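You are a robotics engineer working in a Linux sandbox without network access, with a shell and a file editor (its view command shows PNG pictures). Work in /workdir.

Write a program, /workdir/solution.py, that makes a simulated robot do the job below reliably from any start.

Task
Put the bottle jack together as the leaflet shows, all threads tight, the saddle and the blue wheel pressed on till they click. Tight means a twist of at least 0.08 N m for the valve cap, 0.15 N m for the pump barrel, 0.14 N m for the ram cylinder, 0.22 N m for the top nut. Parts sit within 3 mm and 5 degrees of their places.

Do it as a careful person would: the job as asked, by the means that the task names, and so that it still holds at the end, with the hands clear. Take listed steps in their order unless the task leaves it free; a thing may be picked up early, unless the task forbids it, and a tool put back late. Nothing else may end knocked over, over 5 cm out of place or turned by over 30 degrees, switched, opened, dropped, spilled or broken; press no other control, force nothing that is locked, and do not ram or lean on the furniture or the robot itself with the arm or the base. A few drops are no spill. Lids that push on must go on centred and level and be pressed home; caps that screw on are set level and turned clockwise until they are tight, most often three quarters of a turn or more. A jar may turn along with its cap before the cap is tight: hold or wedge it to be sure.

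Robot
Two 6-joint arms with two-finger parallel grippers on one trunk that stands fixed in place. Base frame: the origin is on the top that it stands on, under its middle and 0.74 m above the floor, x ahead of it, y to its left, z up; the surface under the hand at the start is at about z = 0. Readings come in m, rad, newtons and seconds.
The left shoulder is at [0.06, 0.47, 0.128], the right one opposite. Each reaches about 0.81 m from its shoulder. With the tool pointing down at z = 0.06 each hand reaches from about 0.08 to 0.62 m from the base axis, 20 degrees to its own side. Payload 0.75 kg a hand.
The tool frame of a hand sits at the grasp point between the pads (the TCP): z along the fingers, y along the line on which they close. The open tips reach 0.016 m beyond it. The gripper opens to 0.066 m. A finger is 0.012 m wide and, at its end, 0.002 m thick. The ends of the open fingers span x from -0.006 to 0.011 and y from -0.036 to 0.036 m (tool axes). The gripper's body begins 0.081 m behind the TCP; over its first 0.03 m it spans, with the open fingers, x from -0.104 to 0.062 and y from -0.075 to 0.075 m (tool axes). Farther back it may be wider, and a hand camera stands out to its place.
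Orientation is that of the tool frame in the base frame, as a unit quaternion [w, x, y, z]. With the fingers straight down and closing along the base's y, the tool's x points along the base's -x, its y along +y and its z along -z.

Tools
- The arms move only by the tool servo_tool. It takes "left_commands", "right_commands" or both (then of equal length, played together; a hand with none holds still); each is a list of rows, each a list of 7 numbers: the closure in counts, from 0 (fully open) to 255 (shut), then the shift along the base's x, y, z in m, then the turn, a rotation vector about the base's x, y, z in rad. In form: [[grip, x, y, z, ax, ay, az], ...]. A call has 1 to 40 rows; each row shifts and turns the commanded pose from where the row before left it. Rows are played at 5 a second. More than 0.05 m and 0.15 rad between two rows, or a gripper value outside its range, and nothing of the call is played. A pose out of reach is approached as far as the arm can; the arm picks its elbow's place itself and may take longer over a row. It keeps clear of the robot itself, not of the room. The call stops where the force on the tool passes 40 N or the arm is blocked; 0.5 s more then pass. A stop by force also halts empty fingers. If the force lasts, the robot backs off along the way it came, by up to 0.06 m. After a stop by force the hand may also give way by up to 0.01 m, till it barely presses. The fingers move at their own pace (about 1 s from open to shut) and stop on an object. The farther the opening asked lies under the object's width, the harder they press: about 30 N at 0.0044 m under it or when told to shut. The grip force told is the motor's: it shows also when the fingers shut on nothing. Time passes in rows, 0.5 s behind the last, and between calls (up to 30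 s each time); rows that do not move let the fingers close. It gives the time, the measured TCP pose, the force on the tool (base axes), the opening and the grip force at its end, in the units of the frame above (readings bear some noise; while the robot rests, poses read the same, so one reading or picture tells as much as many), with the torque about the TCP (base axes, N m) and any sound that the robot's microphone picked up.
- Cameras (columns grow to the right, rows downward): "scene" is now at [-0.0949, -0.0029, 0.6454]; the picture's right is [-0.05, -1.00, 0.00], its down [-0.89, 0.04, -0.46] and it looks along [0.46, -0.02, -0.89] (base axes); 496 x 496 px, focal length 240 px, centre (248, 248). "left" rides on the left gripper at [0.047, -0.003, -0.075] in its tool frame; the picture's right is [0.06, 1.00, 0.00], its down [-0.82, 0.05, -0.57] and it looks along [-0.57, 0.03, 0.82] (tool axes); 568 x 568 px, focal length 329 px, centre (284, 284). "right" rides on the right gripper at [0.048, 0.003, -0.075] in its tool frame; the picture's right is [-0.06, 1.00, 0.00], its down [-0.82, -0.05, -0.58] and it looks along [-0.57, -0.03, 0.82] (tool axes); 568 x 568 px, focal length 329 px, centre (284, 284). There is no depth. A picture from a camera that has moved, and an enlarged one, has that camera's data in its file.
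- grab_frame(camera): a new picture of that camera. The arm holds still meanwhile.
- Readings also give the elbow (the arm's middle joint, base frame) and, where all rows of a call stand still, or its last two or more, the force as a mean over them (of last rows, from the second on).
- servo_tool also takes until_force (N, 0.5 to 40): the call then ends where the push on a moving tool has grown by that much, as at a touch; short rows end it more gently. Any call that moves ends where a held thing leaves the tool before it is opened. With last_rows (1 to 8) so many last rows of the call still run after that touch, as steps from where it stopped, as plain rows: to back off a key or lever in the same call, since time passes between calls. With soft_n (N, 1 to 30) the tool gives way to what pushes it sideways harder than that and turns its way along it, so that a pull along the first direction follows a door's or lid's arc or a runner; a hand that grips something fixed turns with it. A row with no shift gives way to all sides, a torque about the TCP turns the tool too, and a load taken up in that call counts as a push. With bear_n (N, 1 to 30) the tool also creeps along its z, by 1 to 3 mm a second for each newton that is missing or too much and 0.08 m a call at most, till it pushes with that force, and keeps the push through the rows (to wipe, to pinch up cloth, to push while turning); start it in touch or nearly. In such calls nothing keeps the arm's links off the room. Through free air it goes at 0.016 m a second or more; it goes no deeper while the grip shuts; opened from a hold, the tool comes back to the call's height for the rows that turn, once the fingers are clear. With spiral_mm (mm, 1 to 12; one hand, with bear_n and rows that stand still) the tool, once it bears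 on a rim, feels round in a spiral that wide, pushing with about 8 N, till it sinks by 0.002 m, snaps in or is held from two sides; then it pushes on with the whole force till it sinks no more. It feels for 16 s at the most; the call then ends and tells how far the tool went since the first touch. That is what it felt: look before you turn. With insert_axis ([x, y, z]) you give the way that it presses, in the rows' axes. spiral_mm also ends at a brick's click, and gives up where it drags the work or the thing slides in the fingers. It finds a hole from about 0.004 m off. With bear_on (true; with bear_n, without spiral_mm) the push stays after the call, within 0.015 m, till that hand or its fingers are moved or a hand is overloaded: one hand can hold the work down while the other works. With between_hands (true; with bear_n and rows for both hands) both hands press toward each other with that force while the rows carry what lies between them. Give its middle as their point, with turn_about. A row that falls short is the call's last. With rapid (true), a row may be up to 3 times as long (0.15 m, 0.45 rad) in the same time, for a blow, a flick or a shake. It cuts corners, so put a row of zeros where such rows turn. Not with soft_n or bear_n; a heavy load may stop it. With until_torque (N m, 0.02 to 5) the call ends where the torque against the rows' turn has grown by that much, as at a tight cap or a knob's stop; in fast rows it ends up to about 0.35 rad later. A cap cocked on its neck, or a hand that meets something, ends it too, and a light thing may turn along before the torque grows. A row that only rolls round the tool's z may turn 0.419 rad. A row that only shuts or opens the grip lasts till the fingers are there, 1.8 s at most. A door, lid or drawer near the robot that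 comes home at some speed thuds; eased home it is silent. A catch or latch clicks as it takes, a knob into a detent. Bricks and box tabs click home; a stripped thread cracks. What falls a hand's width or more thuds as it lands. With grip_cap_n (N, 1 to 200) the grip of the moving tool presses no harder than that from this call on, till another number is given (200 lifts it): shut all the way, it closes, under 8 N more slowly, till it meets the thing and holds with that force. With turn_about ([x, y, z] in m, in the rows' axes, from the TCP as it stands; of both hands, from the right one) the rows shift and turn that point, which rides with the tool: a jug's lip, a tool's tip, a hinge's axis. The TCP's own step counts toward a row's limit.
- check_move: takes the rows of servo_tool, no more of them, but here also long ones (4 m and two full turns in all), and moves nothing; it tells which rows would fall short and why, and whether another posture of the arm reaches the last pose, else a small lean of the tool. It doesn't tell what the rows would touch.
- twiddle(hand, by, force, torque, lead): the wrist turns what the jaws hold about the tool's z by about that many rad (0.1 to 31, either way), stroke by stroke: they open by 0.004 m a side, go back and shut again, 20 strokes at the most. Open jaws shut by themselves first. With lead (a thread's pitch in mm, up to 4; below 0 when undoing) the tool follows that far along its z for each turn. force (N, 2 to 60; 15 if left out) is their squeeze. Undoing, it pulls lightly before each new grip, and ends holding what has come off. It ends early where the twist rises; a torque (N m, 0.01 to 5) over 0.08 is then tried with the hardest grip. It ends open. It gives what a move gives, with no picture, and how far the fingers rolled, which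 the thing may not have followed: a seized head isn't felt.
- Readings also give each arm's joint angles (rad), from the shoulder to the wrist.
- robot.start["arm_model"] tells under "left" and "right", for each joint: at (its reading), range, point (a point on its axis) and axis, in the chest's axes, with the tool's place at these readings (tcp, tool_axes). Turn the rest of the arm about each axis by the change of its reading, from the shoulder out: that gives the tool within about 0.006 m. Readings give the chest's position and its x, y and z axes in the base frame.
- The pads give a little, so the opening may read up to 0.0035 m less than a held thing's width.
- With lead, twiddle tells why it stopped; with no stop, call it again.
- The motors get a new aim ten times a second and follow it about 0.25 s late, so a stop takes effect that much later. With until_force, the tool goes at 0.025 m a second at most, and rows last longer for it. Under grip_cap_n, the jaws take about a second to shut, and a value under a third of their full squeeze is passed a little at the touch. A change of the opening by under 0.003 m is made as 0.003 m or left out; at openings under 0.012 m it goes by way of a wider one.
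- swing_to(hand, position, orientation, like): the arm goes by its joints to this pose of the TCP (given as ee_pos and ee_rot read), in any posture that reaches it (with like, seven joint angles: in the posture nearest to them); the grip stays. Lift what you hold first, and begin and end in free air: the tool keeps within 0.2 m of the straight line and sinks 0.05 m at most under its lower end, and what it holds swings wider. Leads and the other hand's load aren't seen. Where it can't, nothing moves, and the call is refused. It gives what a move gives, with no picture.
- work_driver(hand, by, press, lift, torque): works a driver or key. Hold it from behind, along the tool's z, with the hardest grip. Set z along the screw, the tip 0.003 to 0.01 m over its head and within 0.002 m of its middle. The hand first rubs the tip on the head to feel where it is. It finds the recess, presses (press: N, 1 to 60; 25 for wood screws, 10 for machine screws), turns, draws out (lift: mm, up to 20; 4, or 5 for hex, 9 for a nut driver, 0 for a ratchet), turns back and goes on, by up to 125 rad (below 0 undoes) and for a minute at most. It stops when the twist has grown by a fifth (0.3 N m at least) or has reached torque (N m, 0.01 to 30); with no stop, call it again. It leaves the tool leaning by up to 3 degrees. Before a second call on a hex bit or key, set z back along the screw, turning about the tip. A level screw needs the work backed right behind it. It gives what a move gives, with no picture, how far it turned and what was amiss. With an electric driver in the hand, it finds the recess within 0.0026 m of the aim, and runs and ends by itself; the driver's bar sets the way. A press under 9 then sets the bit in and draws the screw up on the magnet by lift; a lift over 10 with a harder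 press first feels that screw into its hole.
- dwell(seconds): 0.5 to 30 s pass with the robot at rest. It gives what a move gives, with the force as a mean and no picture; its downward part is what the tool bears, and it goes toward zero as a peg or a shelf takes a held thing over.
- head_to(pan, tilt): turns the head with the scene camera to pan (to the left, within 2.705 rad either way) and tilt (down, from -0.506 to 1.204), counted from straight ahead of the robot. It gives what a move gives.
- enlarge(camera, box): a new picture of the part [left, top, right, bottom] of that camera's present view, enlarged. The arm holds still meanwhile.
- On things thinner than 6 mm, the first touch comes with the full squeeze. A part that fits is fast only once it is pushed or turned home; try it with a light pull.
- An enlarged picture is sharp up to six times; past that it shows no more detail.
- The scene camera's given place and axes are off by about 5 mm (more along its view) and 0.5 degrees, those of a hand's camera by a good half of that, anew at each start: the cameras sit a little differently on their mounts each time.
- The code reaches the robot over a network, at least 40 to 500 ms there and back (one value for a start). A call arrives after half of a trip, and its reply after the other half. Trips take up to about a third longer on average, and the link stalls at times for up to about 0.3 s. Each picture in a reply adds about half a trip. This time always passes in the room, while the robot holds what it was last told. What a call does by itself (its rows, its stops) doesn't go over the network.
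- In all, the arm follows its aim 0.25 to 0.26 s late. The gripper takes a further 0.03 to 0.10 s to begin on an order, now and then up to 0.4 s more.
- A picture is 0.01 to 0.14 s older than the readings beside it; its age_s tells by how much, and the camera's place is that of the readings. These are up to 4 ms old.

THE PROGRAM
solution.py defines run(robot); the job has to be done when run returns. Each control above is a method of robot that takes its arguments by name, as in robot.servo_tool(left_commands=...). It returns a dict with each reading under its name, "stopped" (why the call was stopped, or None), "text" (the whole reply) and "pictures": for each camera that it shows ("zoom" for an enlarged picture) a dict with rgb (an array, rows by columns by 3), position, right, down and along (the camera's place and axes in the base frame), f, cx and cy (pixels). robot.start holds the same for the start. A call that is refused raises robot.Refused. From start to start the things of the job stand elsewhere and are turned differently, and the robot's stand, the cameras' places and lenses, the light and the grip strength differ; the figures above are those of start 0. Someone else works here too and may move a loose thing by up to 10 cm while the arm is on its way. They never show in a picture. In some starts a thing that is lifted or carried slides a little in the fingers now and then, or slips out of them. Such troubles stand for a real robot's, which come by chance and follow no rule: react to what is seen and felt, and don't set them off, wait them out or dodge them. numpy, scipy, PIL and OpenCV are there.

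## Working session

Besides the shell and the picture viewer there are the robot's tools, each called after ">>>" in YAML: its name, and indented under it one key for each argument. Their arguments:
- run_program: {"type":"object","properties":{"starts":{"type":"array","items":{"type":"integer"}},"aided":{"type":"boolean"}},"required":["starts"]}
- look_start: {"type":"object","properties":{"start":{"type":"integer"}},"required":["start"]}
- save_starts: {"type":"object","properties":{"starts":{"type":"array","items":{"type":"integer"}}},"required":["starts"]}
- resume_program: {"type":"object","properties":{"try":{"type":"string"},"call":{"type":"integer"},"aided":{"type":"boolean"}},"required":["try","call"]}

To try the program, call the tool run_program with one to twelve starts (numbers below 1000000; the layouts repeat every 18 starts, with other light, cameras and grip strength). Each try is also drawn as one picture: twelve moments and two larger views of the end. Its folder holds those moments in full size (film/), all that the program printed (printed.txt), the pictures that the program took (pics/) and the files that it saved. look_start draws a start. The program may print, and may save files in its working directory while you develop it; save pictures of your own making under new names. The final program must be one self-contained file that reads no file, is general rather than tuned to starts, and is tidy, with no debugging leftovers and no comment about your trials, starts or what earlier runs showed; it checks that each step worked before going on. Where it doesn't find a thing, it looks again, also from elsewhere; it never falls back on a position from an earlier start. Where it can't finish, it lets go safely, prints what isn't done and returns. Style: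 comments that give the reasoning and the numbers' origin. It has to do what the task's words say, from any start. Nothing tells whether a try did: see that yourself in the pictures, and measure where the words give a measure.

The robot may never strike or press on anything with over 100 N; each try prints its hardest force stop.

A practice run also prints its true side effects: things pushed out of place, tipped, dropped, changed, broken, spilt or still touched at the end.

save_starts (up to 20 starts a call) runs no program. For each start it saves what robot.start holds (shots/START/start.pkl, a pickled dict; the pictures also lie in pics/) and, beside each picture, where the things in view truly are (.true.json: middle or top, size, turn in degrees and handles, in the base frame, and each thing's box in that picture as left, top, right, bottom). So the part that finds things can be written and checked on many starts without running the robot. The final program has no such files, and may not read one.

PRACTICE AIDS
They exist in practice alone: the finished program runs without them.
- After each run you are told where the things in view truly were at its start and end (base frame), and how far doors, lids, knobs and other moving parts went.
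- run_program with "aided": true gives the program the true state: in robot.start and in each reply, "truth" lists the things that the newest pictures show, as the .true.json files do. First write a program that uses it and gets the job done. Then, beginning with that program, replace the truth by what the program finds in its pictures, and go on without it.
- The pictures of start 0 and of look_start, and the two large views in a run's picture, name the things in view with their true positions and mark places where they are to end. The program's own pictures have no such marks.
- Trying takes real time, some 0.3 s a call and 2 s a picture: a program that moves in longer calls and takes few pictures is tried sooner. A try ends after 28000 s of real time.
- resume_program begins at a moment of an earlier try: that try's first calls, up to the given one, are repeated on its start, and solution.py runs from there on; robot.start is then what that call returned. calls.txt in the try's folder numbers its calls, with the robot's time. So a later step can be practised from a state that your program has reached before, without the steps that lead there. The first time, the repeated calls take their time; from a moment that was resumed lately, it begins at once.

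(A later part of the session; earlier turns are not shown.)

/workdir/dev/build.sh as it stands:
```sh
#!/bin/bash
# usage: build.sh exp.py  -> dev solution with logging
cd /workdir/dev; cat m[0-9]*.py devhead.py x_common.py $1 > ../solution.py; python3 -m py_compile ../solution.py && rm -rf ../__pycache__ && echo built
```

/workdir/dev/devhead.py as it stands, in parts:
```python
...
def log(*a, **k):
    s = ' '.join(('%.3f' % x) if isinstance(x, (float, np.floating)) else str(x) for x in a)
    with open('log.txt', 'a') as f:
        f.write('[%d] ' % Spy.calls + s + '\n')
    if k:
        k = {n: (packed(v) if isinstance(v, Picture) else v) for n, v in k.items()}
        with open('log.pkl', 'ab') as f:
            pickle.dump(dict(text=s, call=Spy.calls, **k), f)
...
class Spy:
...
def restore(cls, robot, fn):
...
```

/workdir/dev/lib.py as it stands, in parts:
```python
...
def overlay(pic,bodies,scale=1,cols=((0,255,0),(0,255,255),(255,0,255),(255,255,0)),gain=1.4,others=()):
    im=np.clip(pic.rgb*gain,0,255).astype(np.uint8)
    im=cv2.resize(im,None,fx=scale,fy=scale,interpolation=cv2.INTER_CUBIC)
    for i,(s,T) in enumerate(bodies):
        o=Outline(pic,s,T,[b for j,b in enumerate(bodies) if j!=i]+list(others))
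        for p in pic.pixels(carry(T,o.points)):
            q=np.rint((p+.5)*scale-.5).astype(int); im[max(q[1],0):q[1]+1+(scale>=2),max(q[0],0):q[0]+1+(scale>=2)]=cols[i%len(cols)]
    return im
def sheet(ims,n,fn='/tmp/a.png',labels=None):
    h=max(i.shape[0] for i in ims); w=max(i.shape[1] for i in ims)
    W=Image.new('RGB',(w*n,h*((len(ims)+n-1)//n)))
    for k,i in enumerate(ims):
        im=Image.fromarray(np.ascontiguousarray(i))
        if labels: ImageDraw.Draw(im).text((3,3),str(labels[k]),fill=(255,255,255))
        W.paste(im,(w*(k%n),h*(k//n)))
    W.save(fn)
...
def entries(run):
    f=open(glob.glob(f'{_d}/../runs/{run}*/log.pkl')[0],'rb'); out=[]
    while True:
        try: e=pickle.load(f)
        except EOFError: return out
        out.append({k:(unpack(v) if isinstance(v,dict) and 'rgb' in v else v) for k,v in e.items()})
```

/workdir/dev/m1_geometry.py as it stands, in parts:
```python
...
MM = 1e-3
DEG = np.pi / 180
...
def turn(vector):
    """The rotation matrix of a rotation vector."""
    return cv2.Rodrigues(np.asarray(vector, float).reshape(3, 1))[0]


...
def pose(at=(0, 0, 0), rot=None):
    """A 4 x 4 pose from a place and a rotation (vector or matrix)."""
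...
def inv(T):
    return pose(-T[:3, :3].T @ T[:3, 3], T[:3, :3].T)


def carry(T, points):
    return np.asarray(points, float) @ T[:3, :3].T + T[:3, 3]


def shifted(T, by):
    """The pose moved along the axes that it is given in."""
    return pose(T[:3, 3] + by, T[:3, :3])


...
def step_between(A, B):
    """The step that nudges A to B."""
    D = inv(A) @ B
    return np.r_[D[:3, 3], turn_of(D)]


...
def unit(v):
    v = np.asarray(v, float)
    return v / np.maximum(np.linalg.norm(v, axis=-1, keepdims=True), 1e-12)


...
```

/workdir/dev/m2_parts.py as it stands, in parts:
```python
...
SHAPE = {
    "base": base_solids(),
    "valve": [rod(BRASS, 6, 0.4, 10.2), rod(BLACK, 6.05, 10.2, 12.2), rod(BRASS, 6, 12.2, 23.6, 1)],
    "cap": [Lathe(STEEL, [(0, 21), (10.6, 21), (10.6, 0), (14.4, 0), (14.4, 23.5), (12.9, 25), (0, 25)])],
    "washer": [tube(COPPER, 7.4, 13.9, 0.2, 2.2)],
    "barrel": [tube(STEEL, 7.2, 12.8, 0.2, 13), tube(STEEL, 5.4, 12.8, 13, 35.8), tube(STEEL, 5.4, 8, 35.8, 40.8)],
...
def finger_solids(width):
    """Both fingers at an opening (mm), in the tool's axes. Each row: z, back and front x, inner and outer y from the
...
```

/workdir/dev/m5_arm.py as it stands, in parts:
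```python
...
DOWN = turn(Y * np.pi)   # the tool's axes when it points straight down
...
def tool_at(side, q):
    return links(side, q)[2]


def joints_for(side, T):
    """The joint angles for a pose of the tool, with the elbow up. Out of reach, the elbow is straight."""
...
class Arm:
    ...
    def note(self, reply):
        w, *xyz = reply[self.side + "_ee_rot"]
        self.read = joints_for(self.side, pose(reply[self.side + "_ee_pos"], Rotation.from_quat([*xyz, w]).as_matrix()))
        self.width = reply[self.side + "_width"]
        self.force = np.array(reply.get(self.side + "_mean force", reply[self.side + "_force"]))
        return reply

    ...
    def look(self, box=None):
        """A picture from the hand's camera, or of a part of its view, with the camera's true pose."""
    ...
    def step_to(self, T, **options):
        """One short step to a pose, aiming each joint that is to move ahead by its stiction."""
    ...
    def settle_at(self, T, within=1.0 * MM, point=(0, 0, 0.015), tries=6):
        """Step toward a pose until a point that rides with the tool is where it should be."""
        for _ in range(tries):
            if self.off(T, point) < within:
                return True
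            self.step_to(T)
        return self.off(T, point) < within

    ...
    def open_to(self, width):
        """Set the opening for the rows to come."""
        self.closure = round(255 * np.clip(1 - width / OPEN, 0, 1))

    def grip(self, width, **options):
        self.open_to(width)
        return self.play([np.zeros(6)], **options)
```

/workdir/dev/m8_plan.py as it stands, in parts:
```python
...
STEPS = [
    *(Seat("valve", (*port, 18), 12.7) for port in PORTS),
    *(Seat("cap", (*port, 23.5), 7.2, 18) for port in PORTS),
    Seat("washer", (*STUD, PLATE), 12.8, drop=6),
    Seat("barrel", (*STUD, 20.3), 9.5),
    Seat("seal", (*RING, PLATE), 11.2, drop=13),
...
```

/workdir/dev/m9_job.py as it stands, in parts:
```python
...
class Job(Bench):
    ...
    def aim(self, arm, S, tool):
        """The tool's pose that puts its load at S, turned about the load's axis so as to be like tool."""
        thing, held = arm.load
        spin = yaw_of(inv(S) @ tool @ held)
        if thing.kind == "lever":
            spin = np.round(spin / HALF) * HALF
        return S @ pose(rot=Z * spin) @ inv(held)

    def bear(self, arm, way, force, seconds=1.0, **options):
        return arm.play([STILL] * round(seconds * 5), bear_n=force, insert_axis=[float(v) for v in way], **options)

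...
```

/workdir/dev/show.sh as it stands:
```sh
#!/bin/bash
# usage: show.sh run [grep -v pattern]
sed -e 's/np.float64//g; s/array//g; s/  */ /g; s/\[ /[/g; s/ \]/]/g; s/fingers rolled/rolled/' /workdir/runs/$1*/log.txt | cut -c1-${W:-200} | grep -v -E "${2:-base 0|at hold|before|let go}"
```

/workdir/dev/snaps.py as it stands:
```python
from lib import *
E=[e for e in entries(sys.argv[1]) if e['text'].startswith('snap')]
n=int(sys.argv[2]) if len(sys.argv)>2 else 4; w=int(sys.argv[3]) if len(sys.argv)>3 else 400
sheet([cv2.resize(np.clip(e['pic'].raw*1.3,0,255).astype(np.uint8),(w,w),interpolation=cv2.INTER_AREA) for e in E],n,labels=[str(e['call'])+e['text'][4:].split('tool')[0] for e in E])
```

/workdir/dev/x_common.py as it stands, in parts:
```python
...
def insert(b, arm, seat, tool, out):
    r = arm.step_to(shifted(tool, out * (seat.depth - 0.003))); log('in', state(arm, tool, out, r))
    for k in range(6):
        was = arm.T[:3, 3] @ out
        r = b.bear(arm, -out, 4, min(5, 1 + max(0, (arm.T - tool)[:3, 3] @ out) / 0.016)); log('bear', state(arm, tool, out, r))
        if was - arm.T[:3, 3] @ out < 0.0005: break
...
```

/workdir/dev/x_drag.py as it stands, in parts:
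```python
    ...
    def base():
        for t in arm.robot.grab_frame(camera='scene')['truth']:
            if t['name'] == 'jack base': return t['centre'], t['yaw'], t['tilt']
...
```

```bash
cd /workdir/dev; export OMP_NUM_THREADS=1; grep -A1 -E "^\[(23[3-9]|24[01]|25[7-9]|26[0-5])\] servo" ../runs/019_start3/replies.txt | cut -c1-200 | grep -v '^--' | head -40; echo; grep -A1 -E "^\[(22[6-9]|23[0-6])\] servo" ../runs/021_start3/replies.txt | cut -c1-300| grep -v '^--'
```

```text
[233] servo_tool {'left_commands': 1}
    clock: 619.8 | left_ee_pos: [0.4281, 0.3195, 0.0297] | left_force: [0.3, -1.1, -0.3] | left_moment: [0.0, 0.11, 0.05] | left_width: 0.0451 | left_grasp_force: 0.0
[234] servo_tool {'left_commands': 1, 'grip_cap_n': 200}
    clock: 621.1 | left_ee_pos: [0.4283, 0.3196, 0.0299] | left_force: [1.2, -0.9, -0.6] | left_mean force: [0.67, -0.2, -0.42] | left_moment: [0.0, 0.06, 0.02] | left_width: 0.0263 | left_grasp_force
[235] servo_tool {'left_commands': 3}
    clock: 622.4 | left_ee_pos: [0.4283, 0.3195, 0.03] | left_force: [0.8, -0.2, 0.3] | left_mean force: [0.73, 0.06, -0.01] | left_moment: [-0.02, 0.09, 0.02] | left_width: 0.0263 | left_grasp_force:
[237] servo_tool {'left_commands': 1}
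    clock: 623.5 | left_ee_pos: [0.4284, 0.3194, 0.0302] | left_force: [0.4, -0.2, -3.2] | left_moment: [0.09, -0.06, -0.01] | left_width: 0.0263 | left_grasp_force: 32.7
[239] servo_tool {'left_commands': 1}
    clock: 624.6 | left_ee_pos: [0.4306, 0.3186, 0.0362] | left_force: [1.7, 0.0, -2.3] | left_moment: [0.01, 0.13, 0.0] | left_width: 0.0263 | left_grasp_force: 33.1
[241] servo_tool {'left_commands': 1}
    clock: 625.8 | left_ee_pos: [0.429, 0.3186, 0.0414] | left_force: [1.8, -0.6, -3.3] | left_moment: [-0.04, -0.18, -0.04] | left_width: 0.0263 | left_grasp_force: 32.8
[257] servo_tool {'left_commands': 1}
    clock: 642.8 | left_ee_pos: [0.4296, 0.3182, 0.0303] | left_force: [-3.8, 1.5, -1.3] | left_moment: [-0.07, -0.14, 0.0] | left_width: 0.0455 | left_grasp_force: 0.0
[258] servo_tool {'left_commands': 1, 'grip_cap_n': 8}
    clock: 645.1 | left_ee_pos: [0.4306, 0.318, 0.0318] | left_force: [1.5, 0.4, 0.6] | left_mean force: [-0.79, 0.03, -0.44] | left_moment: [0.03, 0.19, 0.0] | left_width: 0.0274 | left_grasp_force: 
[259] servo_tool {'left_commands': 3}
    clock: 646.4 | left_ee_pos: [0.4307, 0.318, 0.0318] | left_force: [1.2, -1.1, 0.0] | left_mean force: [1.76, -0.66, -0.04] | left_moment: [0.04, 0.17, 0.03] | left_width: 0.0274 | left_grasp_force
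[261] servo_tool {'left_commands': 1}
    clock: 647.5 | left_ee_pos: [0.4278, 0.3191, 0.0319] | left_force: [5.8, -2.2, -2.1] | left_moment: [0.0, -0.09, -0.01] | left_width: 0.0274 | left_grasp_force: 9.2
[263] servo_tool {'left_commands': 1}
    clock: 648.6 | left_ee_pos: [0.4274, 0.3192, 0.0334] | left_force: [0.9, -1.2, -3.7] | left_moment: [-0.03, -0.01, -0.02] | left_width: 0.0274 | left_grasp_force: 8.1
[265] servo_tool {'left_commands': 1}
    clock: 649.8 | left_ee_pos: [0.4298, 0.3181, 0.0415] | left_force: [1.0, 0.4, -2.8] | left_moment: [-0.03, -0.13, -0.01] | left_width: 0.0274 | left_grasp_force: 8.5

[226] servo_tool {'left_commands': 6}
    clock: 613.7 | left_ee_pos: [0.4311, 0.3182, 0.0683] | left_force: [0.9, 0.4, 2.5] | left_moment: [0.12, 0.13, 0.01] | left_width: 0.0444 | left_grasp_force: 0.1
[227] servo_tool {'left_commands': 1}
    clock: 614.6 | left_ee_pos: [0.4281, 0.3197, 0.0596] | left_force: [-4.6, 1.2, -0.9] | left_moment: [-0.09, -0.14, 0.02] | left_width: 0.0444 | left_grasp_force: 0.0
[228] servo_tool {'left_commands': 2}
    clock: 615.7 | left_ee_pos: [0.4295, 0.3197, 0.0364] | left_force: [1.4, -0.6, 2.2] | left_moment: [0.07, 0.16, 0.02] | left_width: 0.0444 | left_grasp_force: 0.0
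[229] servo_tool {'left_commands': 1}
    clock: 616.5 | left_ee_pos: [0.43, 0.3193, 0.0355] | left_force: [1.8, -1.3, 1.2] | left_moment: [0.07, 0.11, -0.02] | left_width: 0.0444 | left_grasp_force: 0.1
[230] servo_tool {'left_commands': 1}
    clock: 617.4 | left_ee_pos: [0.4295, 0.319, 0.0352] | left_force: [2.5, -0.4, 0.9] | left_moment: [0.06, 0.01, -0.02] | left_width: 0.0444 | left_grasp_force: 0.0
[231] servo_tool {'left_commands': 1}
    clock: 618.3 | left_ee_pos: [0.429, 0.3203, 0.0344] | left_force: [3.1, -0.9, 0.4] | left_moment: [0.01, 0.13, 0.02] | left_width: 0.0444 | left_grasp_force: 0.1
[232] servo_tool {'left_commands': 1, 'grip_cap_n': 8}
    clock: 620.4 | left_ee_pos: [0.4278, 0.3204, 0.0336] | left_force: [2.3, 0.1, 0.7] | left_mean force: [1.7, -0.76, 0.69] | left_moment: [0.12, 0.14, -0.04] | left_width: 0.0266 | left_grasp_force: 8.5
[233] servo_tool {'left_commands': 1}
    clock: 622.1 | left_ee_pos: [0.4294, 0.3196, 0.0385] | left_force: [1.5, 0.1, 0.2] | left_moment: [0.09, 0.09, -0.03] | left_width: 0.0085 | left_grasp_force: 0.0 | stopped in row 1 (left hand): the held thing left the tool; the commanded pose is now the measured one
[234] servo_tool {'left_commands': 1}
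    clock: 623.0 | left_ee_pos: [0.4269, 0.3207, 0.039] | left_force: [2.3, -1.0, -3.6] | left_moment: [-0.01, -0.15, 0.05] | left_width: 0.0 | left_grasp_force: 25.4
[235] servo_tool {'left_commands': 6}
    clock: 624.9 | left_ee_pos: [0.4275, 0.3204, 0.0778] | left_force: [0.4, 0.5, -3.4] | left_moment: [-0.07, -0.13, 0.01] | left_width: 0.0 | left_grasp_force: 25.6
[236] servo_tool {'left_commands': 19}
    clock: 629.8 | left_ee_pos: [0.2793, -0.0102, 0.0625] | left_force: [5.2, -9.2, -0.8] | left_moment: [0.14, 0.11, 0.03] | left_width: 0.0 | left_grasp_force: 25.6
```

```bash
cd /workdir/dev; export OMP_NUM_THREADS=1; cat > /tmp/t1.py <<'E'
import sys; sys.path.insert(0,'/workdir/dev')
from lib import *
import lib
class R: pass
g=lib.__dict__
job=restore(Job,None,'/workdir/runs/017_start3/state_3.pkl')
for t in job.loose+job.fixtures: print(t.kind,t.T[:3,3]*1e3, t.T[2,2])
print(job.scene_error)
a=job.arms['left']; print(a.offsets/DEG, step_between(a.told_mount,a.mount)*1e3)
for p in ([0.4291,0.3202,0.0346],):
    for yaw in (0,90,180,270):
        T=pose(p,turn(Z*yaw*DEG)@DOWN); q=joints_for('left',T); print(yaw, tool_at('left',q+a.offsets)[:3,3]*1e3)
E
python3 /tmp/t1.py
```

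```text
wheel [ 444.62 -276.55    0.  ] 1.0
ram [ 522.86 -153.1     0.  ] 1.0
plunger [477.62 128.67   0.  ] 1.0
lever [284.51 -69.97   9.4 ] 6.123233995736766e-17
barrel [466.94 -56.72  12.4 ] 6.123233995736765e-17
nut [217.53 297.91   0.  ] 1.0
cylinder [134.41 187.36  15.4 ] 6.123233995736766e-17
saddle [176.27  47.94   0.  ] 1.0
washer [431.9  323.64  16.  ] 1.0
pin [460.12  -2.71   9.5 ] 6.123233995736766e-17
tank [355.61 476.88   0.  ] 1.0
seal [456.39 379.3   16.  ] 1.0
seal [465.53 458.45  16.  ] 1.0
handle [ 263.95 -301.93   10.5 ] 6.123233995736766e-17
spring [ 360.82 -166.04    0.  ] 1.0
leaflet [544.1  112.49   0.  ] 1.0
rack [448.1 382.8   0. ] 1.0
[-0.   -0.01  0.  ]
[ 0.8  -0.03  0.49  0.05  0.26 -0.47] [ 1.16 -1.73  2.28 -1.5   0.27 -0.52]
0 [427.53 326.96  32.69]
90 [427.53 326.96  32.69]
180 [427.53 326.96  32.69]
270 [427.53 326.96  32.69]
```

```bash
cd /workdir/dev; export OMP_NUM_THREADS=1; W=220 ./show.sh 021 'XXXX' | tail -n +14; cat > /tmp/t2.py <<'E'
import sys; sys.path.insert(0,'/workdir/dev')
from lib import *
ims=[];lab=[]
for run in ('021','020'):
    E=entries(run)
    for i,e in enumerate(E):
        if e['text'].startswith('load') and i+1<len(E) and 'Tc' in E[i+1]:
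            ims.append(overlay(e['pic'],[(SHAPE['base'],E[i+1]['Tc']),(SHAPE[e['kind']],inv(e['mount'])@e['seen'])],others=[(finger_solids(round(e['width']*1e3)),inv(e['mount']))])); lab.append(run+' '+E[i+1]['text'][:12])
sheet(ims[:6],3,labels=lab[:6])
E
python3 /tmp/t2.py
```

```text
[255] let go [282.67 -1.83 46.15] [0.5 -0.45 -0.38]
[258] after []
[258] saved 4
[258] plan seal 0.518 left tilts [0, 0] to [280.6 86.01 17.]
[260] refind seal 0.929 [-7.06 4.45 0.] -2.090
[265] at hold [0.38 0.04 0.09 0.87 -0.01 -0.11]
[266] gripped 3.700 [0.13 1.37 -0.29 -7.61 0.45 -0.11]
[271] load seal 3.700 ((0.32), ([0.81, 0.24, 0.5 , -0.06, 0.07, 0.06])) ((0.77), ([2.03, -0.21, 1.19, 0.3 , -0.99, 0.1]))
[271] base 0.544 [1.69 0.23 0.52 -0.14 -0.22 -0.3]
[277] before 17.200 [-0.12 0.44 -0.53] [-0.14 -0.03 -0.29]
[278] load seal 3.700 ((0.71), ([-0.01, 0.01, -0.01, -0. , -0.05, -0.])) ((0.71), ([0. , -0. , -0.06, -0.08, -0.32, -0.]))
[278] base 0.589 [0.23 0.18 0.22 0.19 -0.4 -0.08]
[284] before 14.200 [0.28 -0.15 0.89] [0. 0.06 0.19]
[285] snap before tool [-31.18 -24.51 49.89] w 3.7 [-2.5 4.2 -1.3] [([-25.0, -2.0, 35.0], 2)]
[285] saved seal
[286] in left 11.6 side [0.26 -0.33 0.] tilt [0.25 0.3 0.04] F [0.8 -0.6 4.3] w 3.7 
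[287] bear left 10.0 side [0.56 -0.53 0.] tilt [0.25 0.47 -0.04] F [0.3 -0.07 5.03] w 3.3 
[288] bear left 9.6 side [0.56 -0.53 0.] tilt [0.25 0.47 -0.04] F [-0.25 0.4 5.68] w 3.3 
[289] snap down tool [-30.81 -24.32 44.3] w 3.3 [-0.25 0.4 5.68] [([-25.0, -2.0, 30.0], 2)]
[292] snap open 8 tool [-32.1 -25.93 44.22] w 7.0 [-0.8 1.61 1.2] [([-25.0, -2.0, 30.0], 2)]
[294] snap open 13 tool [-31.27 -28.7 44.13] w 12.9 [-1.33 1.43 2.3] [([-25.0, -2.0, 30.0], 2)]
[296] snap up 8 tool [-31.14 -26.18 53.89] w 12.9 [0.3 -0.9 -2.2] [([-25.0, -2.0, 30.0], 2)]
[298] snap up 28 tool [-30.54 -24.52 74.91] w 12.9 [0.5 -1.4 -3.3] [([-25.0, -2.0, 30.0], 2)]
```

View /tmp/a.png

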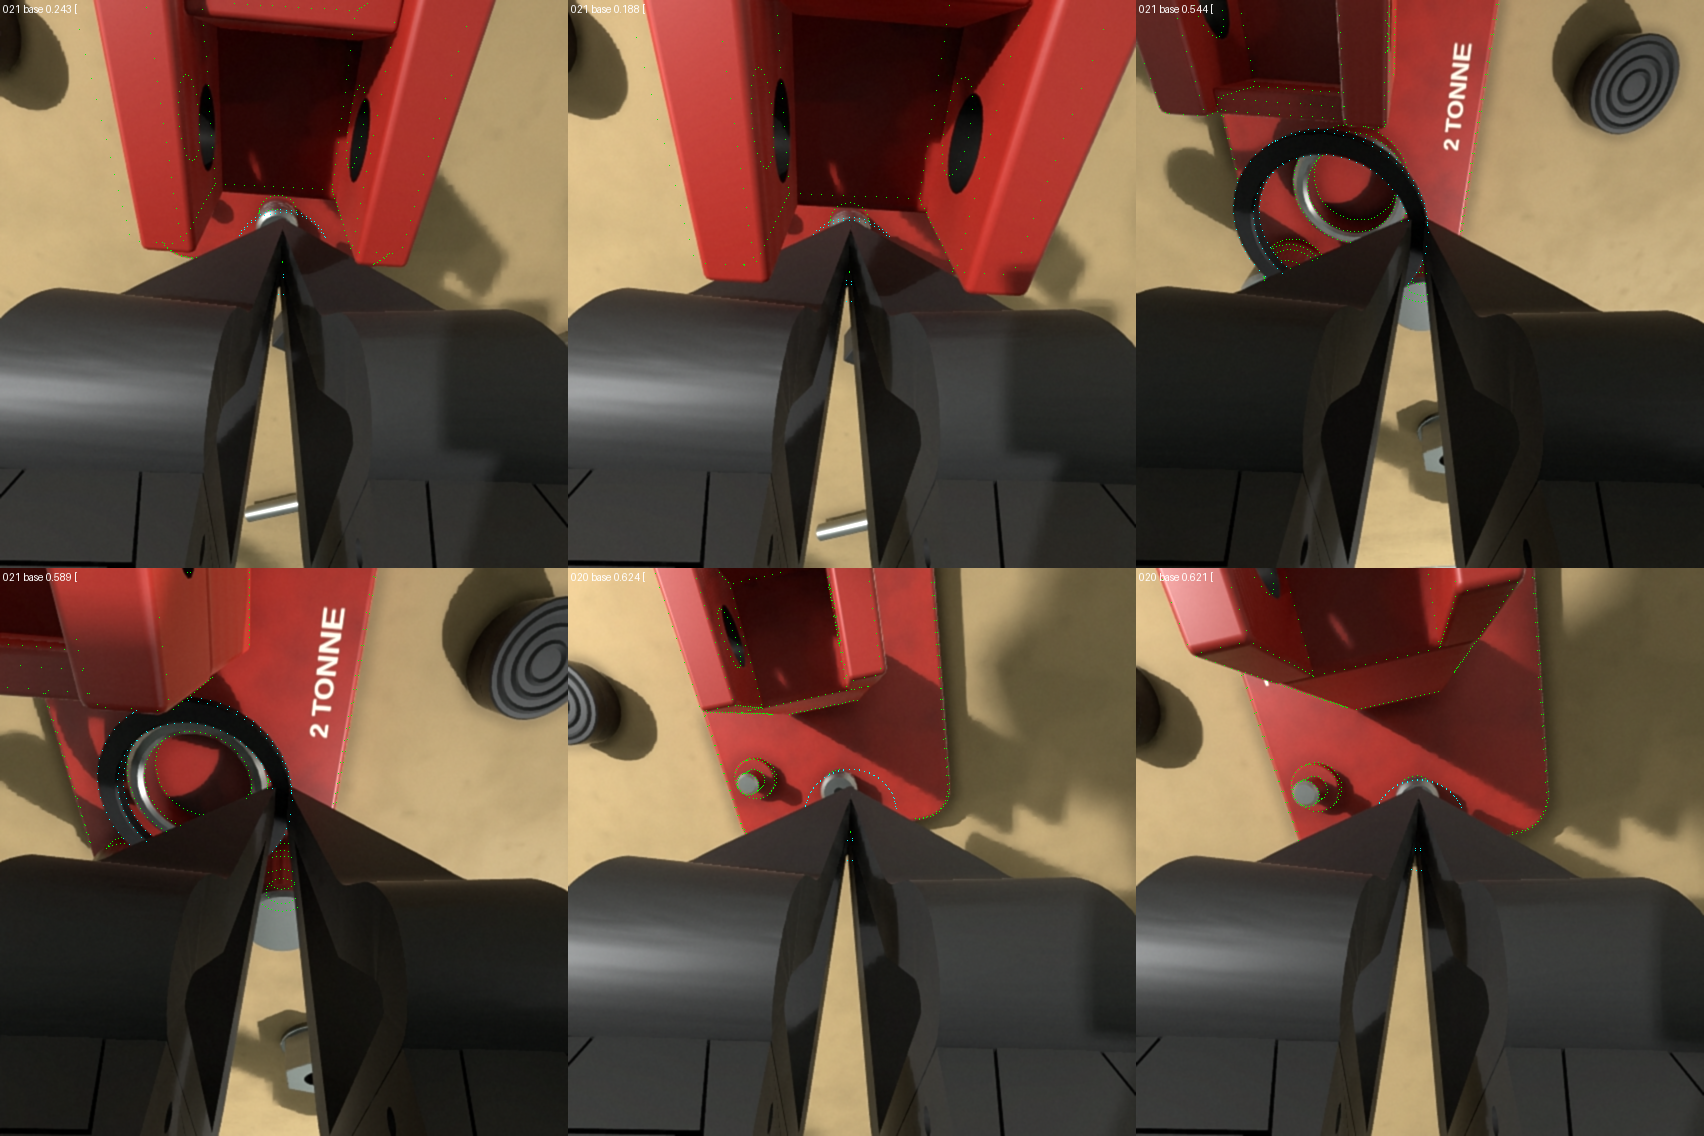

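```bash
cd /workdir/dev
cat > x_hook.py <<'E'


def snap(b, arm, what):
    pic = arm.look([84, 40, 484, 440])
    B = b.base.T
    tr = [((carry(inv(B), x['centre']) * 1e3).round().tolist(), x['tilt']) for x in Spy.truth if 'seal' in x['name'] or 'washer' in x['name']]
    log('snap', what, 'tool', carry(inv(B), arm.T[:3, 3]) * 1e3, 'w %.1f' % (arm.width * 1e3), arm.force, tr, pic=pic, base=B, mount=arm.mount, width=arm.width)

def run(robot):
    robot = Spy(robot)
    b = restore(Job, robot, '/workdir/runs/021_start3/state_seal.pkl')
    arm = b.arms['left']
    thing, held = arm.load
    S = b.base.T @ STEPS[6].T
    tool = b.aim(arm, S, arm.T)
    far = unit((S[:3, 3] - tool[:3, 3]) @ tool[:3, 1] * tool[:3, 1])
    tip = carry(tool, [0.003, 0, 0.0166])
    tilt = pose(tip) @ pose(rot=np.cross(Z, far) * 11 * DEG) @ pose(-tip)
    low = shifted(tilt @ tool, Z * (0.0285 - tip[2]))
    arm.settle_at(shifted(low, Z * 0.012 + far * 0.003)); snap(b, arm, 'tilted')
    arm.settle_at(shifted(low, far * 0.003)); snap(b, arm, 'low')
    arm.settle_at(shifted(low, -far * 0.002)); snap(b, arm, 'pulled')
    arm.grip(0.008); snap(b, arm, 'open 8')
    arm.step_to(shifted(arm.T, Z * 0.008)); snap(b, arm, 'up 8')
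    arm.step_to(shifted(arm.T, Z * 0.02)); snap(b, arm, 'up 28')
E
./build.sh x_hook.py
```

```text
built
```

>>> resume_program:
  try: "021_start3"
  call: 285
  aided: true

```text
start 3: the program ran to its end; ended at 709 s after 24 calls; force stops 0; side effects: jack seal1 is still touched; picture: runs/023_start3/film.png
truly, at the start (base frame, m): jack base middle [0.279, 0.058, 0.051], turned -90.0 degrees; check valve middle [0.366, 0.176, 0.012], turned -30.0 degrees; copper washer middle [0.428, 0.322, 0.017], turned -96.0 degrees; return spring middle [0.36, -0.166, 0.01], turned -20.0 degrees; pump plunger middle [0.474, 0.128, 0.021], turned -127.0 degrees; tank seal middle [0.461, 0.458, 0.019], turned -96.0 degrees; tank seal middle [0.452, 0.378, 0.019], turned -96.0 degrees; jack ram middle [0.52, -0.152, 0.073], turned -67.0 degrees; oil tank middle [0.351, 0.475, 0.045], turned -175.0 degrees; pump lever middle [0.332, -0.095, 0.009], turned -26.0 degrees; pivot pin middle [0.462, 0.024, 0.01], turned 169.0 degrees; jack handle middle [0.338, -0.255, 0.011], turned 33.0 degrees; valve cap middle [0.312, 0.394, 0.013], turned 166.0 degrees; valve cap middle [0.265, 0.199, 0.013], turned 84.0 degrees; pump barrel middle [0.449, -0.07, 0.013], turned -138.0 degrees; ram cylinder middle [0.118, 0.239, 0.015], turned 104.0 degrees
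truly, at the end (base frame, m): jack base middle [0.275, 0.056, 0.051], turned -89.0 degrees; copper washer middle [0.427, 0.322, 0.017], turned -91.0 degrees; return spring middle [0.36, -0.166, 0.01], turned -20.0 degrees; pump plunger middle [0.474, 0.128, 0.021], turned -127.0 degrees; tank seal middle [0.276, 0.083, 0.033], turned 89.0 degrees; jack ram middle [0.52, -0.152, 0.073], turned -67.0 degrees; oil tank middle [0.351, 0.475, 0.045], turned -175.0 degrees; pump lever middle [0.332, -0.095, 0.009], turned -26.0 degrees; pivot pin middle [0.462, 0.024, 0.01], turned 169.0 degrees; jack handle middle [0.338, -0.255, 0.011], turned 33.0 degrees; valve cap middle [0.245, 0.123, 0.036], turned 63.0 degrees; pump barrel middle [0.449, -0.07, 0.013], turned -138.0 degrees; ram cylinder middle [0.118, 0.239, 0.015], turned 104.0 degrees; top nut middle [0.214, 0.294, 0.013], turned -81.0 degrees; jack saddle middle [0.177, 0.043, 0.008], turned -84.0 degrees; release wheel middle [0.444, -0.275, 0.009], turned 81.0 degrees
```

```bash
cd /workdir/dev; export OMP_NUM_THREADS=1; ./show.sh 023; python3 snaps.py 023 3 500
```

```text
[289] snap tilted tool [-30.96 -18.95 57.21] w 3.7 [0.6 -1.3 1.7] [([-265.0, 146.0, 17.0], 0), ([-401.0, 180.0, 19.0], 0), ([-25.0, -0.0, 38.0], 11)]
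[296] snap low tool [-31.11 -18.89 46.35] w 3.3 [-5. 7.1 12.] [([-265.0, 146.0, 17.0], 0), ([-401.0, 180.0, 19.0], 0), ([-25.0, -0.0, 27.0], 10)]
[303] snap pulled tool [-31.41 -20.99 43.36] w 3.3 [9.4 -4.3 4.4] [([-265.0, 146.0, 17.0], 0), ([-401.0, 180.0, 19.0], 0), ([-25.0, -2.0, 26.0], 6)]
[305] snap open 8 tool [-31.38 -23.97 43.97] w 8.9 [-0.62 0.66 0.79] [([-265.0, 146.0, 17.0], 0), ([-401.0, 180.0, 19.0], 0), ([-25.0, -2.0, 26.0], 6)]
[307] snap up 8 tool [-31.77 -24.67 44.38] w 10.0 [3. 2.2 -6.9] [([-265.0, 146.0, 17.0], 0), ([-401.0, 180.0, 19.0], 0), ([-25.0, -3.0, 26.0], 6)]
[309] snap up 28 tool [-32.3 -24.32 57.57] w 9.6 [4.7 -1.8 -5.8] [([-265.0, 146.0, 17.0], 0), ([-401.0, 180.0, 19.0], 0), ([-26.0, -5.0, 33.0], 24)]
```

View /tmp/a.png

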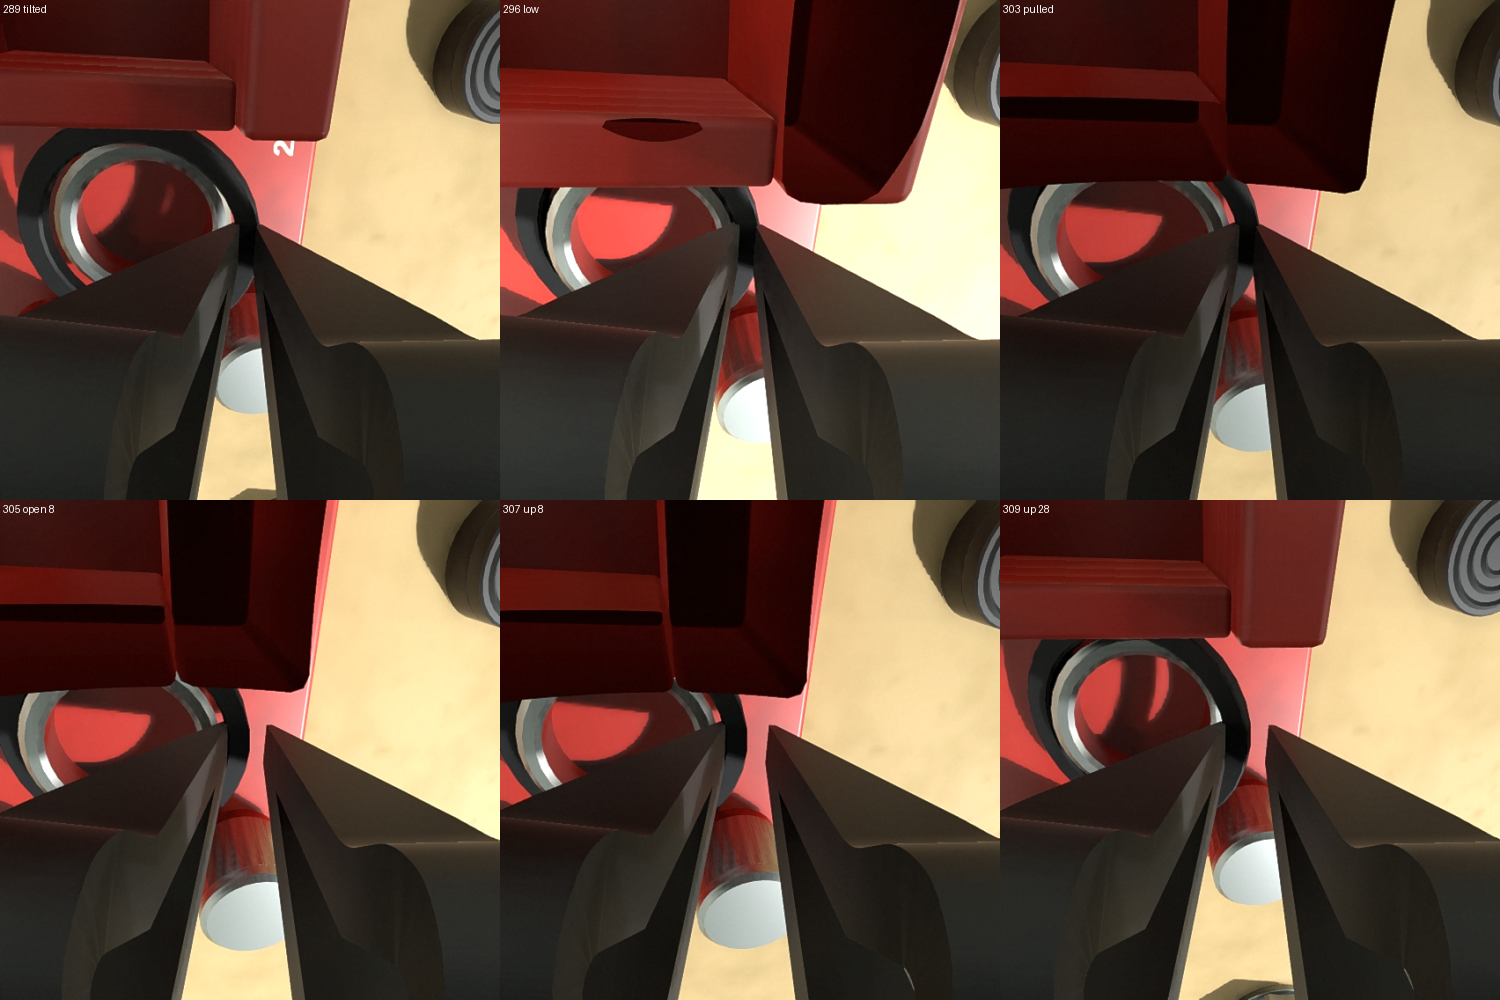

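```bash
cd /workdir/dev; export OMP_NUM_THREADS=1; python3 - <<'E'
import json,glob
seen=set()
for f in glob.glob('/workdir/shots/*/pics/*scene*.true.json')[:18]:
    d=json.load(open(f))
    d=d if isinstance(d,list) else d.get('things',d)
    for t in d:
        if t['name'] not in seen: seen.add(t['name']); print(t['name'],t.get('size'),t.get('centre'),t.get('handles'))
E
cat > /tmp/t3.py <<'E'
import sys; sys.path.insert(0,'/workdir/dev')
from lib import *
E=[e for e in entries('021') if e['text'].startswith('snap') and e['call']>=285]
E2=[e for e in entries('023') if e['text'].startswith('snap')]
ims=[]
for e in [E[1],E[-1],E2[0]]:
    im=e['pic'].raw; print(im.shape,e['text'])
    ims.append(cv2.resize(np.clip(im[100:430,0:380]*1.6,0,255).astype(np.uint8),None,fx=1.7,fy=1.7,interpolation=cv2.INTER_CUBIC))
sheet(ims,3)
E
python3 /tmp/t3.py
```

```text
jack base [0.174, 0.094, 0.102] [0.279, 0.058, 0.051] None
check valve [0.012, 0.012, 0.024] [0.366, 0.176, 0.012] None
copper washer [0.027, 0.027, 0.002] [0.428, 0.322, 0.017] None
return spring [0.022, 0.022, 0.02] [0.36, -0.166, 0.01] None
pump plunger [0.025, 0.025, 0.042] [0.474, 0.128, 0.021] None
tank seal [0.053, 0.053, 0.005] [0.461, 0.458, 0.019] None
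jack ram [0.022, 0.022, 0.146] [0.52, -0.152, 0.073] None
oil tank [0.049, 0.049, 0.09] [0.351, 0.475, 0.045] None
pump lever [0.107, 0.019, 0.019] [0.332, -0.095, 0.009] None
pivot pin [0.019, 0.056, 0.019] [0.462, 0.024, 0.01] None
jack handle [0.165, 0.021, 0.021] [0.338, -0.255, 0.011] None
valve cap [0.028, 0.028, 0.025] [0.312, 0.394, 0.013] None
pump barrel [0.025, 0.025, 0.041] [0.449, -0.07, 0.013] None
ram cylinder [0.031, 0.031, 0.115] [0.118, 0.239, 0.015] None
top nut [0.054, 0.053, 0.026] [0.318, 0.407, 0.013] None
(568, 568, 3) snap down tool [-30.81 -24.32  44.3 ] w 3.3 [-0.25  0.4   5.68] [([-25.0, -2.0, 30.0], 2)]
(568, 568, 3) snap up 28 tool [-30.54 -24.52  74.91] w 12.9 [ 0.5 -1.4 -3.3] [([-25.0, -2.0, 30.0], 2)]
(568, 568, 3) snap tilted tool [-30.96 -18.95  57.21] w 3.7 [ 0.6 -1.3  1.7] [([-265.0, 146.0, 17.0], 0), ([-401.0, 180.0, 19.0], 0), ([-25.0, -0.0, 38.0], 11)]
```

View /tmp/a.png

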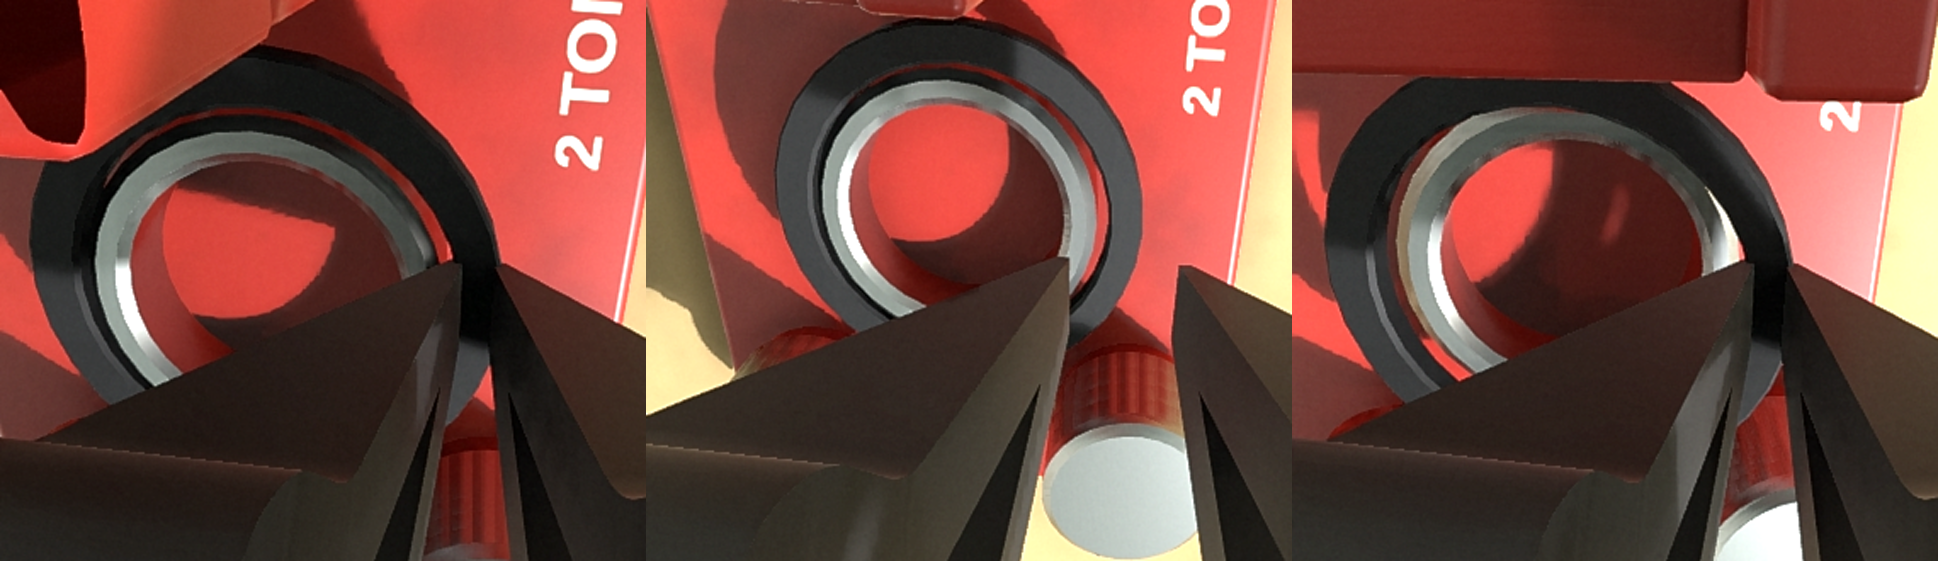

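```bash
cd /workdir/dev; python3 - <<'E'
s=open('x_hook.py').read()
s=s[:s.index('def run')]+'''def run(robot):
    robot = Spy(robot)
    b = restore(Job, robot, '/workdir/runs/021_start3/state_seal.pkl')
    arm = b.arms['left']; arm.note(robot.start); arm.load = None
    S = b.base.T @ STEPS[6].T
    tool = pose(S[:3, 3], arm.T[:3, :3]) @ pose((-0.003, 0, -0.0166 - 0.005))
    arm.open_to(0.047)
    arm.settle_at(shifted(tool, Z * 0.03), 2 * MM)
    arm.settle_at(shifted(tool, Z * 0.014), 0.6 * MM); snap(b, arm, 'over')
    for f in (2, 5, 10):
        b.bear(arm, -Z, f, 1.6); snap(b, arm, 'bear %d' % f)
    arm.step_to(shifted(arm.T, Z * 0.03)); snap(b, arm, 'up')
'''
open('x_hook.py','w').write(s)
E
./build.sh x_hook.py
```

```text
built
```

>>> resume_program:
  try: "021_start3"
  call: 298
  aided: true

```text
start 3: the program ran to its end; ended at 716 s after 13 calls; force stops 0; side effects: none; picture: runs/024_start3/film.png
truly, at the start (base frame, m): jack base middle [0.279, 0.058, 0.051], turned -90.0 degrees; check valve middle [0.366, 0.176, 0.012], turned -30.0 degrees; copper washer middle [0.428, 0.322, 0.017], turned -96.0 degrees; return spring middle [0.36, -0.166, 0.01], turned -20.0 degrees; pump plunger middle [0.474, 0.128, 0.021], turned -127.0 degrees; tank seal middle [0.461, 0.458, 0.019], turned -96.0 degrees; tank seal middle [0.452, 0.378, 0.019], turned -96.0 degrees; jack ram middle [0.52, -0.152, 0.073], turned -67.0 degrees; oil tank middle [0.351, 0.475, 0.045], turned -175.0 degrees; pump lever middle [0.332, -0.095, 0.009], turned -26.0 degrees; pivot pin middle [0.462, 0.024, 0.01], turned 169.0 degrees; jack handle middle [0.338, -0.255, 0.011], turned 33.0 degrees; valve cap middle [0.312, 0.394, 0.013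], turned 166.0 degrees; valve cap middle [0.265, 0.199, 0.013], turned 84.0 degrees; pump barrel middle [0.449, -0.07, 0.013], turned -138.0 degrees; ram cylinder middle [0.118, 0.239, 0.015], turned 104.0 degrees
truly, at the end (base frame, m): jack base middle [0.28, 0.055, 0.051], turned -90.0 degrees; return spring middle [0.36, -0.166, 0.01], turned -20.0 degrees; tank seal middle [0.28, 0.081, 0.024], turned 88.0 degrees; jack ram middle [0.52, -0.152, 0.073], turned -67.0 degrees; oil tank middle [0.351, 0.475, 0.045], turned -175.0 degrees; pump lever middle [0.332, -0.095, 0.009], turned -26.0 degrees; pivot pin middle [0.462, 0.024, 0.01], turned 169.0 degrees; jack handle middle [0.338, -0.255, 0.011], turned 33.0 degrees; valve cap middle [0.251, 0.122, 0.036], turned 61.0 degrees; valve cap middle [0.309, 0.122, 0.036], turned 61.0 degrees; pump barrel middle [0.449, -0.07, 0.013], turned -138.0 degrees; ram cylinder middle [0.118, 0.239, 0.015], turned 104.0 degrees; top nut middle [0.214, 0.294, 0.013], turned -81.0 degrees; jack saddle middle [0.177, 0.043, 0.008], turned -84.0 degrees; release wheel middle [0.444, -0.275, 0.009], turned 81.0 degrees; parts board middle [0.452, 0.376, 0.015], turned -96.0 degrees
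```

```bash
cd /workdir/dev; export OMP_NUM_THREADS=1; ./show.sh 024; python3 snaps.py 024 3 500
```

```text
[290] snap over tool [-31.04 0.27 52.57] w 47.0 [0.2 0.2 2.1] [([-25.0, -2.0, 30.0], 2)]
[292] snap bear 2 tool [-30.77 0.26 46.99] w 47.0 [0.35 -0.25 3.21] [([-25.0, -2.0, 30.0], 2)]
[294] snap bear 5 tool [-30.57 0.35 46.59] w 47.0 [-0.35 1.16 6.16] [([-24.0, -2.0, 29.0], 1)]
[296] snap bear 10 tool [-30.4 0.93 42.19] w 47.0 [-0.71 1.59 9.48] [([-24.0, -1.0, 24.0], 7)]
[298] snap up tool [-29.58 1.72 64.94] w 47.0 [-0.3 -0.6 -3.5] [([-24.0, -1.0, 24.0], 6)]
```

View /tmp/a.png

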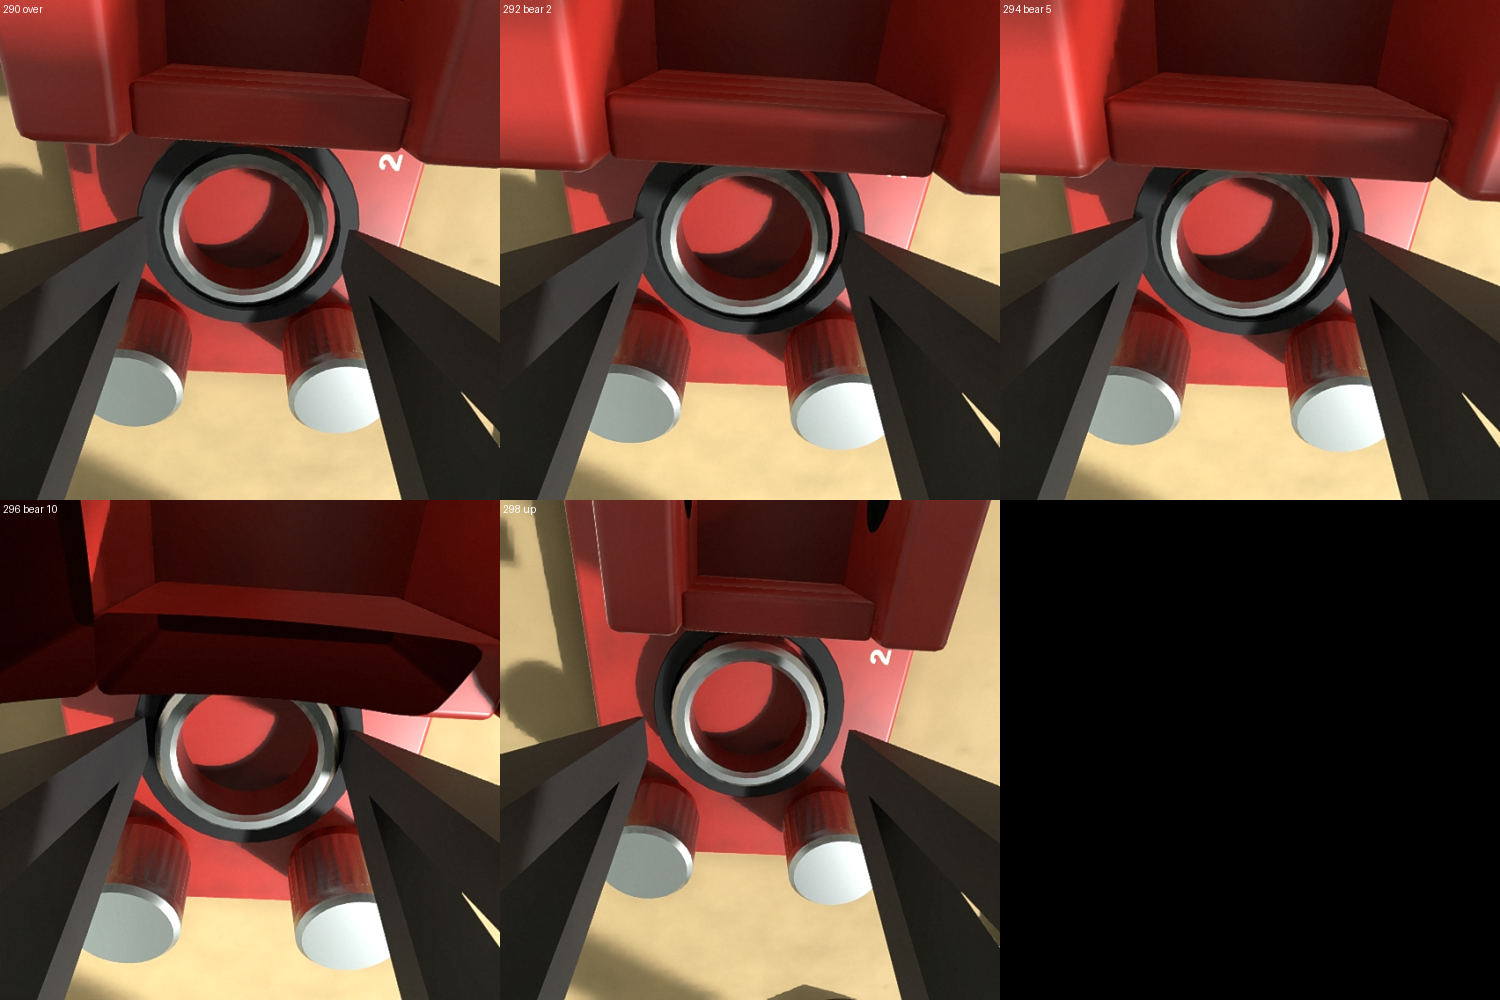

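```bash
cd /workdir/dev; sed -i 's/for f in (2, 5, 10):/for f in (10, 10, 15, 20):/; s/b.bear(arm, -Z, f, 1.6)/b.bear(arm, -Z, f, 3)/' x_hook.py; ./build.sh x_hook.py
```

```text
built
```

>>> resume_program:
  try: "021_start3"
  call: 298
  aided: true

```text
start 3: the program ran to its end; ended at 728 s after 20 calls; force stops 0; side effects: none; picture: runs/025_start3/film.png
truly, at the start (base frame, m): jack base middle [0.279, 0.058, 0.051], turned -90.0 degrees; check valve middle [0.366, 0.176, 0.012], turned -30.0 degrees; copper washer middle [0.428, 0.322, 0.017], turned -96.0 degrees; return spring middle [0.36, -0.166, 0.01], turned -20.0 degrees; pump plunger middle [0.474, 0.128, 0.021], turned -127.0 degrees; tank seal middle [0.461, 0.458, 0.019], turned -96.0 degrees; tank seal middle [0.452, 0.378, 0.019], turned -96.0 degrees; jack ram middle [0.52, -0.152, 0.073], turned -67.0 degrees; oil tank middle [0.351, 0.475, 0.045], turned -175.0 degrees; pump lever middle [0.332, -0.095, 0.009], turned -26.0 degrees; pivot pin middle [0.462, 0.024, 0.01], turned 169.0 degrees; jack handle middle [0.338, -0.255, 0.011], turned 33.0 degrees; valve cap middle [0.312, 0.394, 0.013], turned 166.0 degrees; valve cap middle [0.265, 0.199, 0.013], turned 84.0 degrees; pump barrel middle [0.449, -0.07, 0.013], turned -138.0 degrees; ram cylinder middle [0.118, 0.239, 0.015], turned 104.0 degrees
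truly, at the end (base frame, m): jack base middle [0.28, 0.055, 0.051], turned -90.0 degrees; return spring middle [0.36, -0.166, 0.01], turned -20.0 degrees; tank seal middle [0.28, 0.081, 0.021], turned 88.0 degrees; jack ram middle [0.52, -0.152, 0.073], turned -67.0 degrees; oil tank middle [0.351, 0.475, 0.045], turned -175.0 degrees; pump lever middle [0.332, -0.095, 0.009], turned -26.0 degrees; pivot pin middle [0.462, 0.024, 0.01], turned 169.0 degrees; jack handle middle [0.338, -0.255, 0.011], turned 33.0 degrees; valve cap middle [0.251, 0.122, 0.036], turned 61.0 degrees; valve cap middle [0.309, 0.122, 0.036], turned 61.0 degrees; pump barrel middle [0.449, -0.07, 0.013], turned -138.0 degrees; ram cylinder middle [0.118, 0.239, 0.015], turned 104.0 degrees; top nut middle [0.214, 0.294, 0.013], turned -81.0 degrees; jack saddle middle [0.177, 0.043, 0.008], turned -84.0 degrees; release wheel middle [0.444, -0.275, 0.009], turned 81.0 degrees; parts board middle [0.452, 0.376, 0.015], turned -96.0 degrees
```

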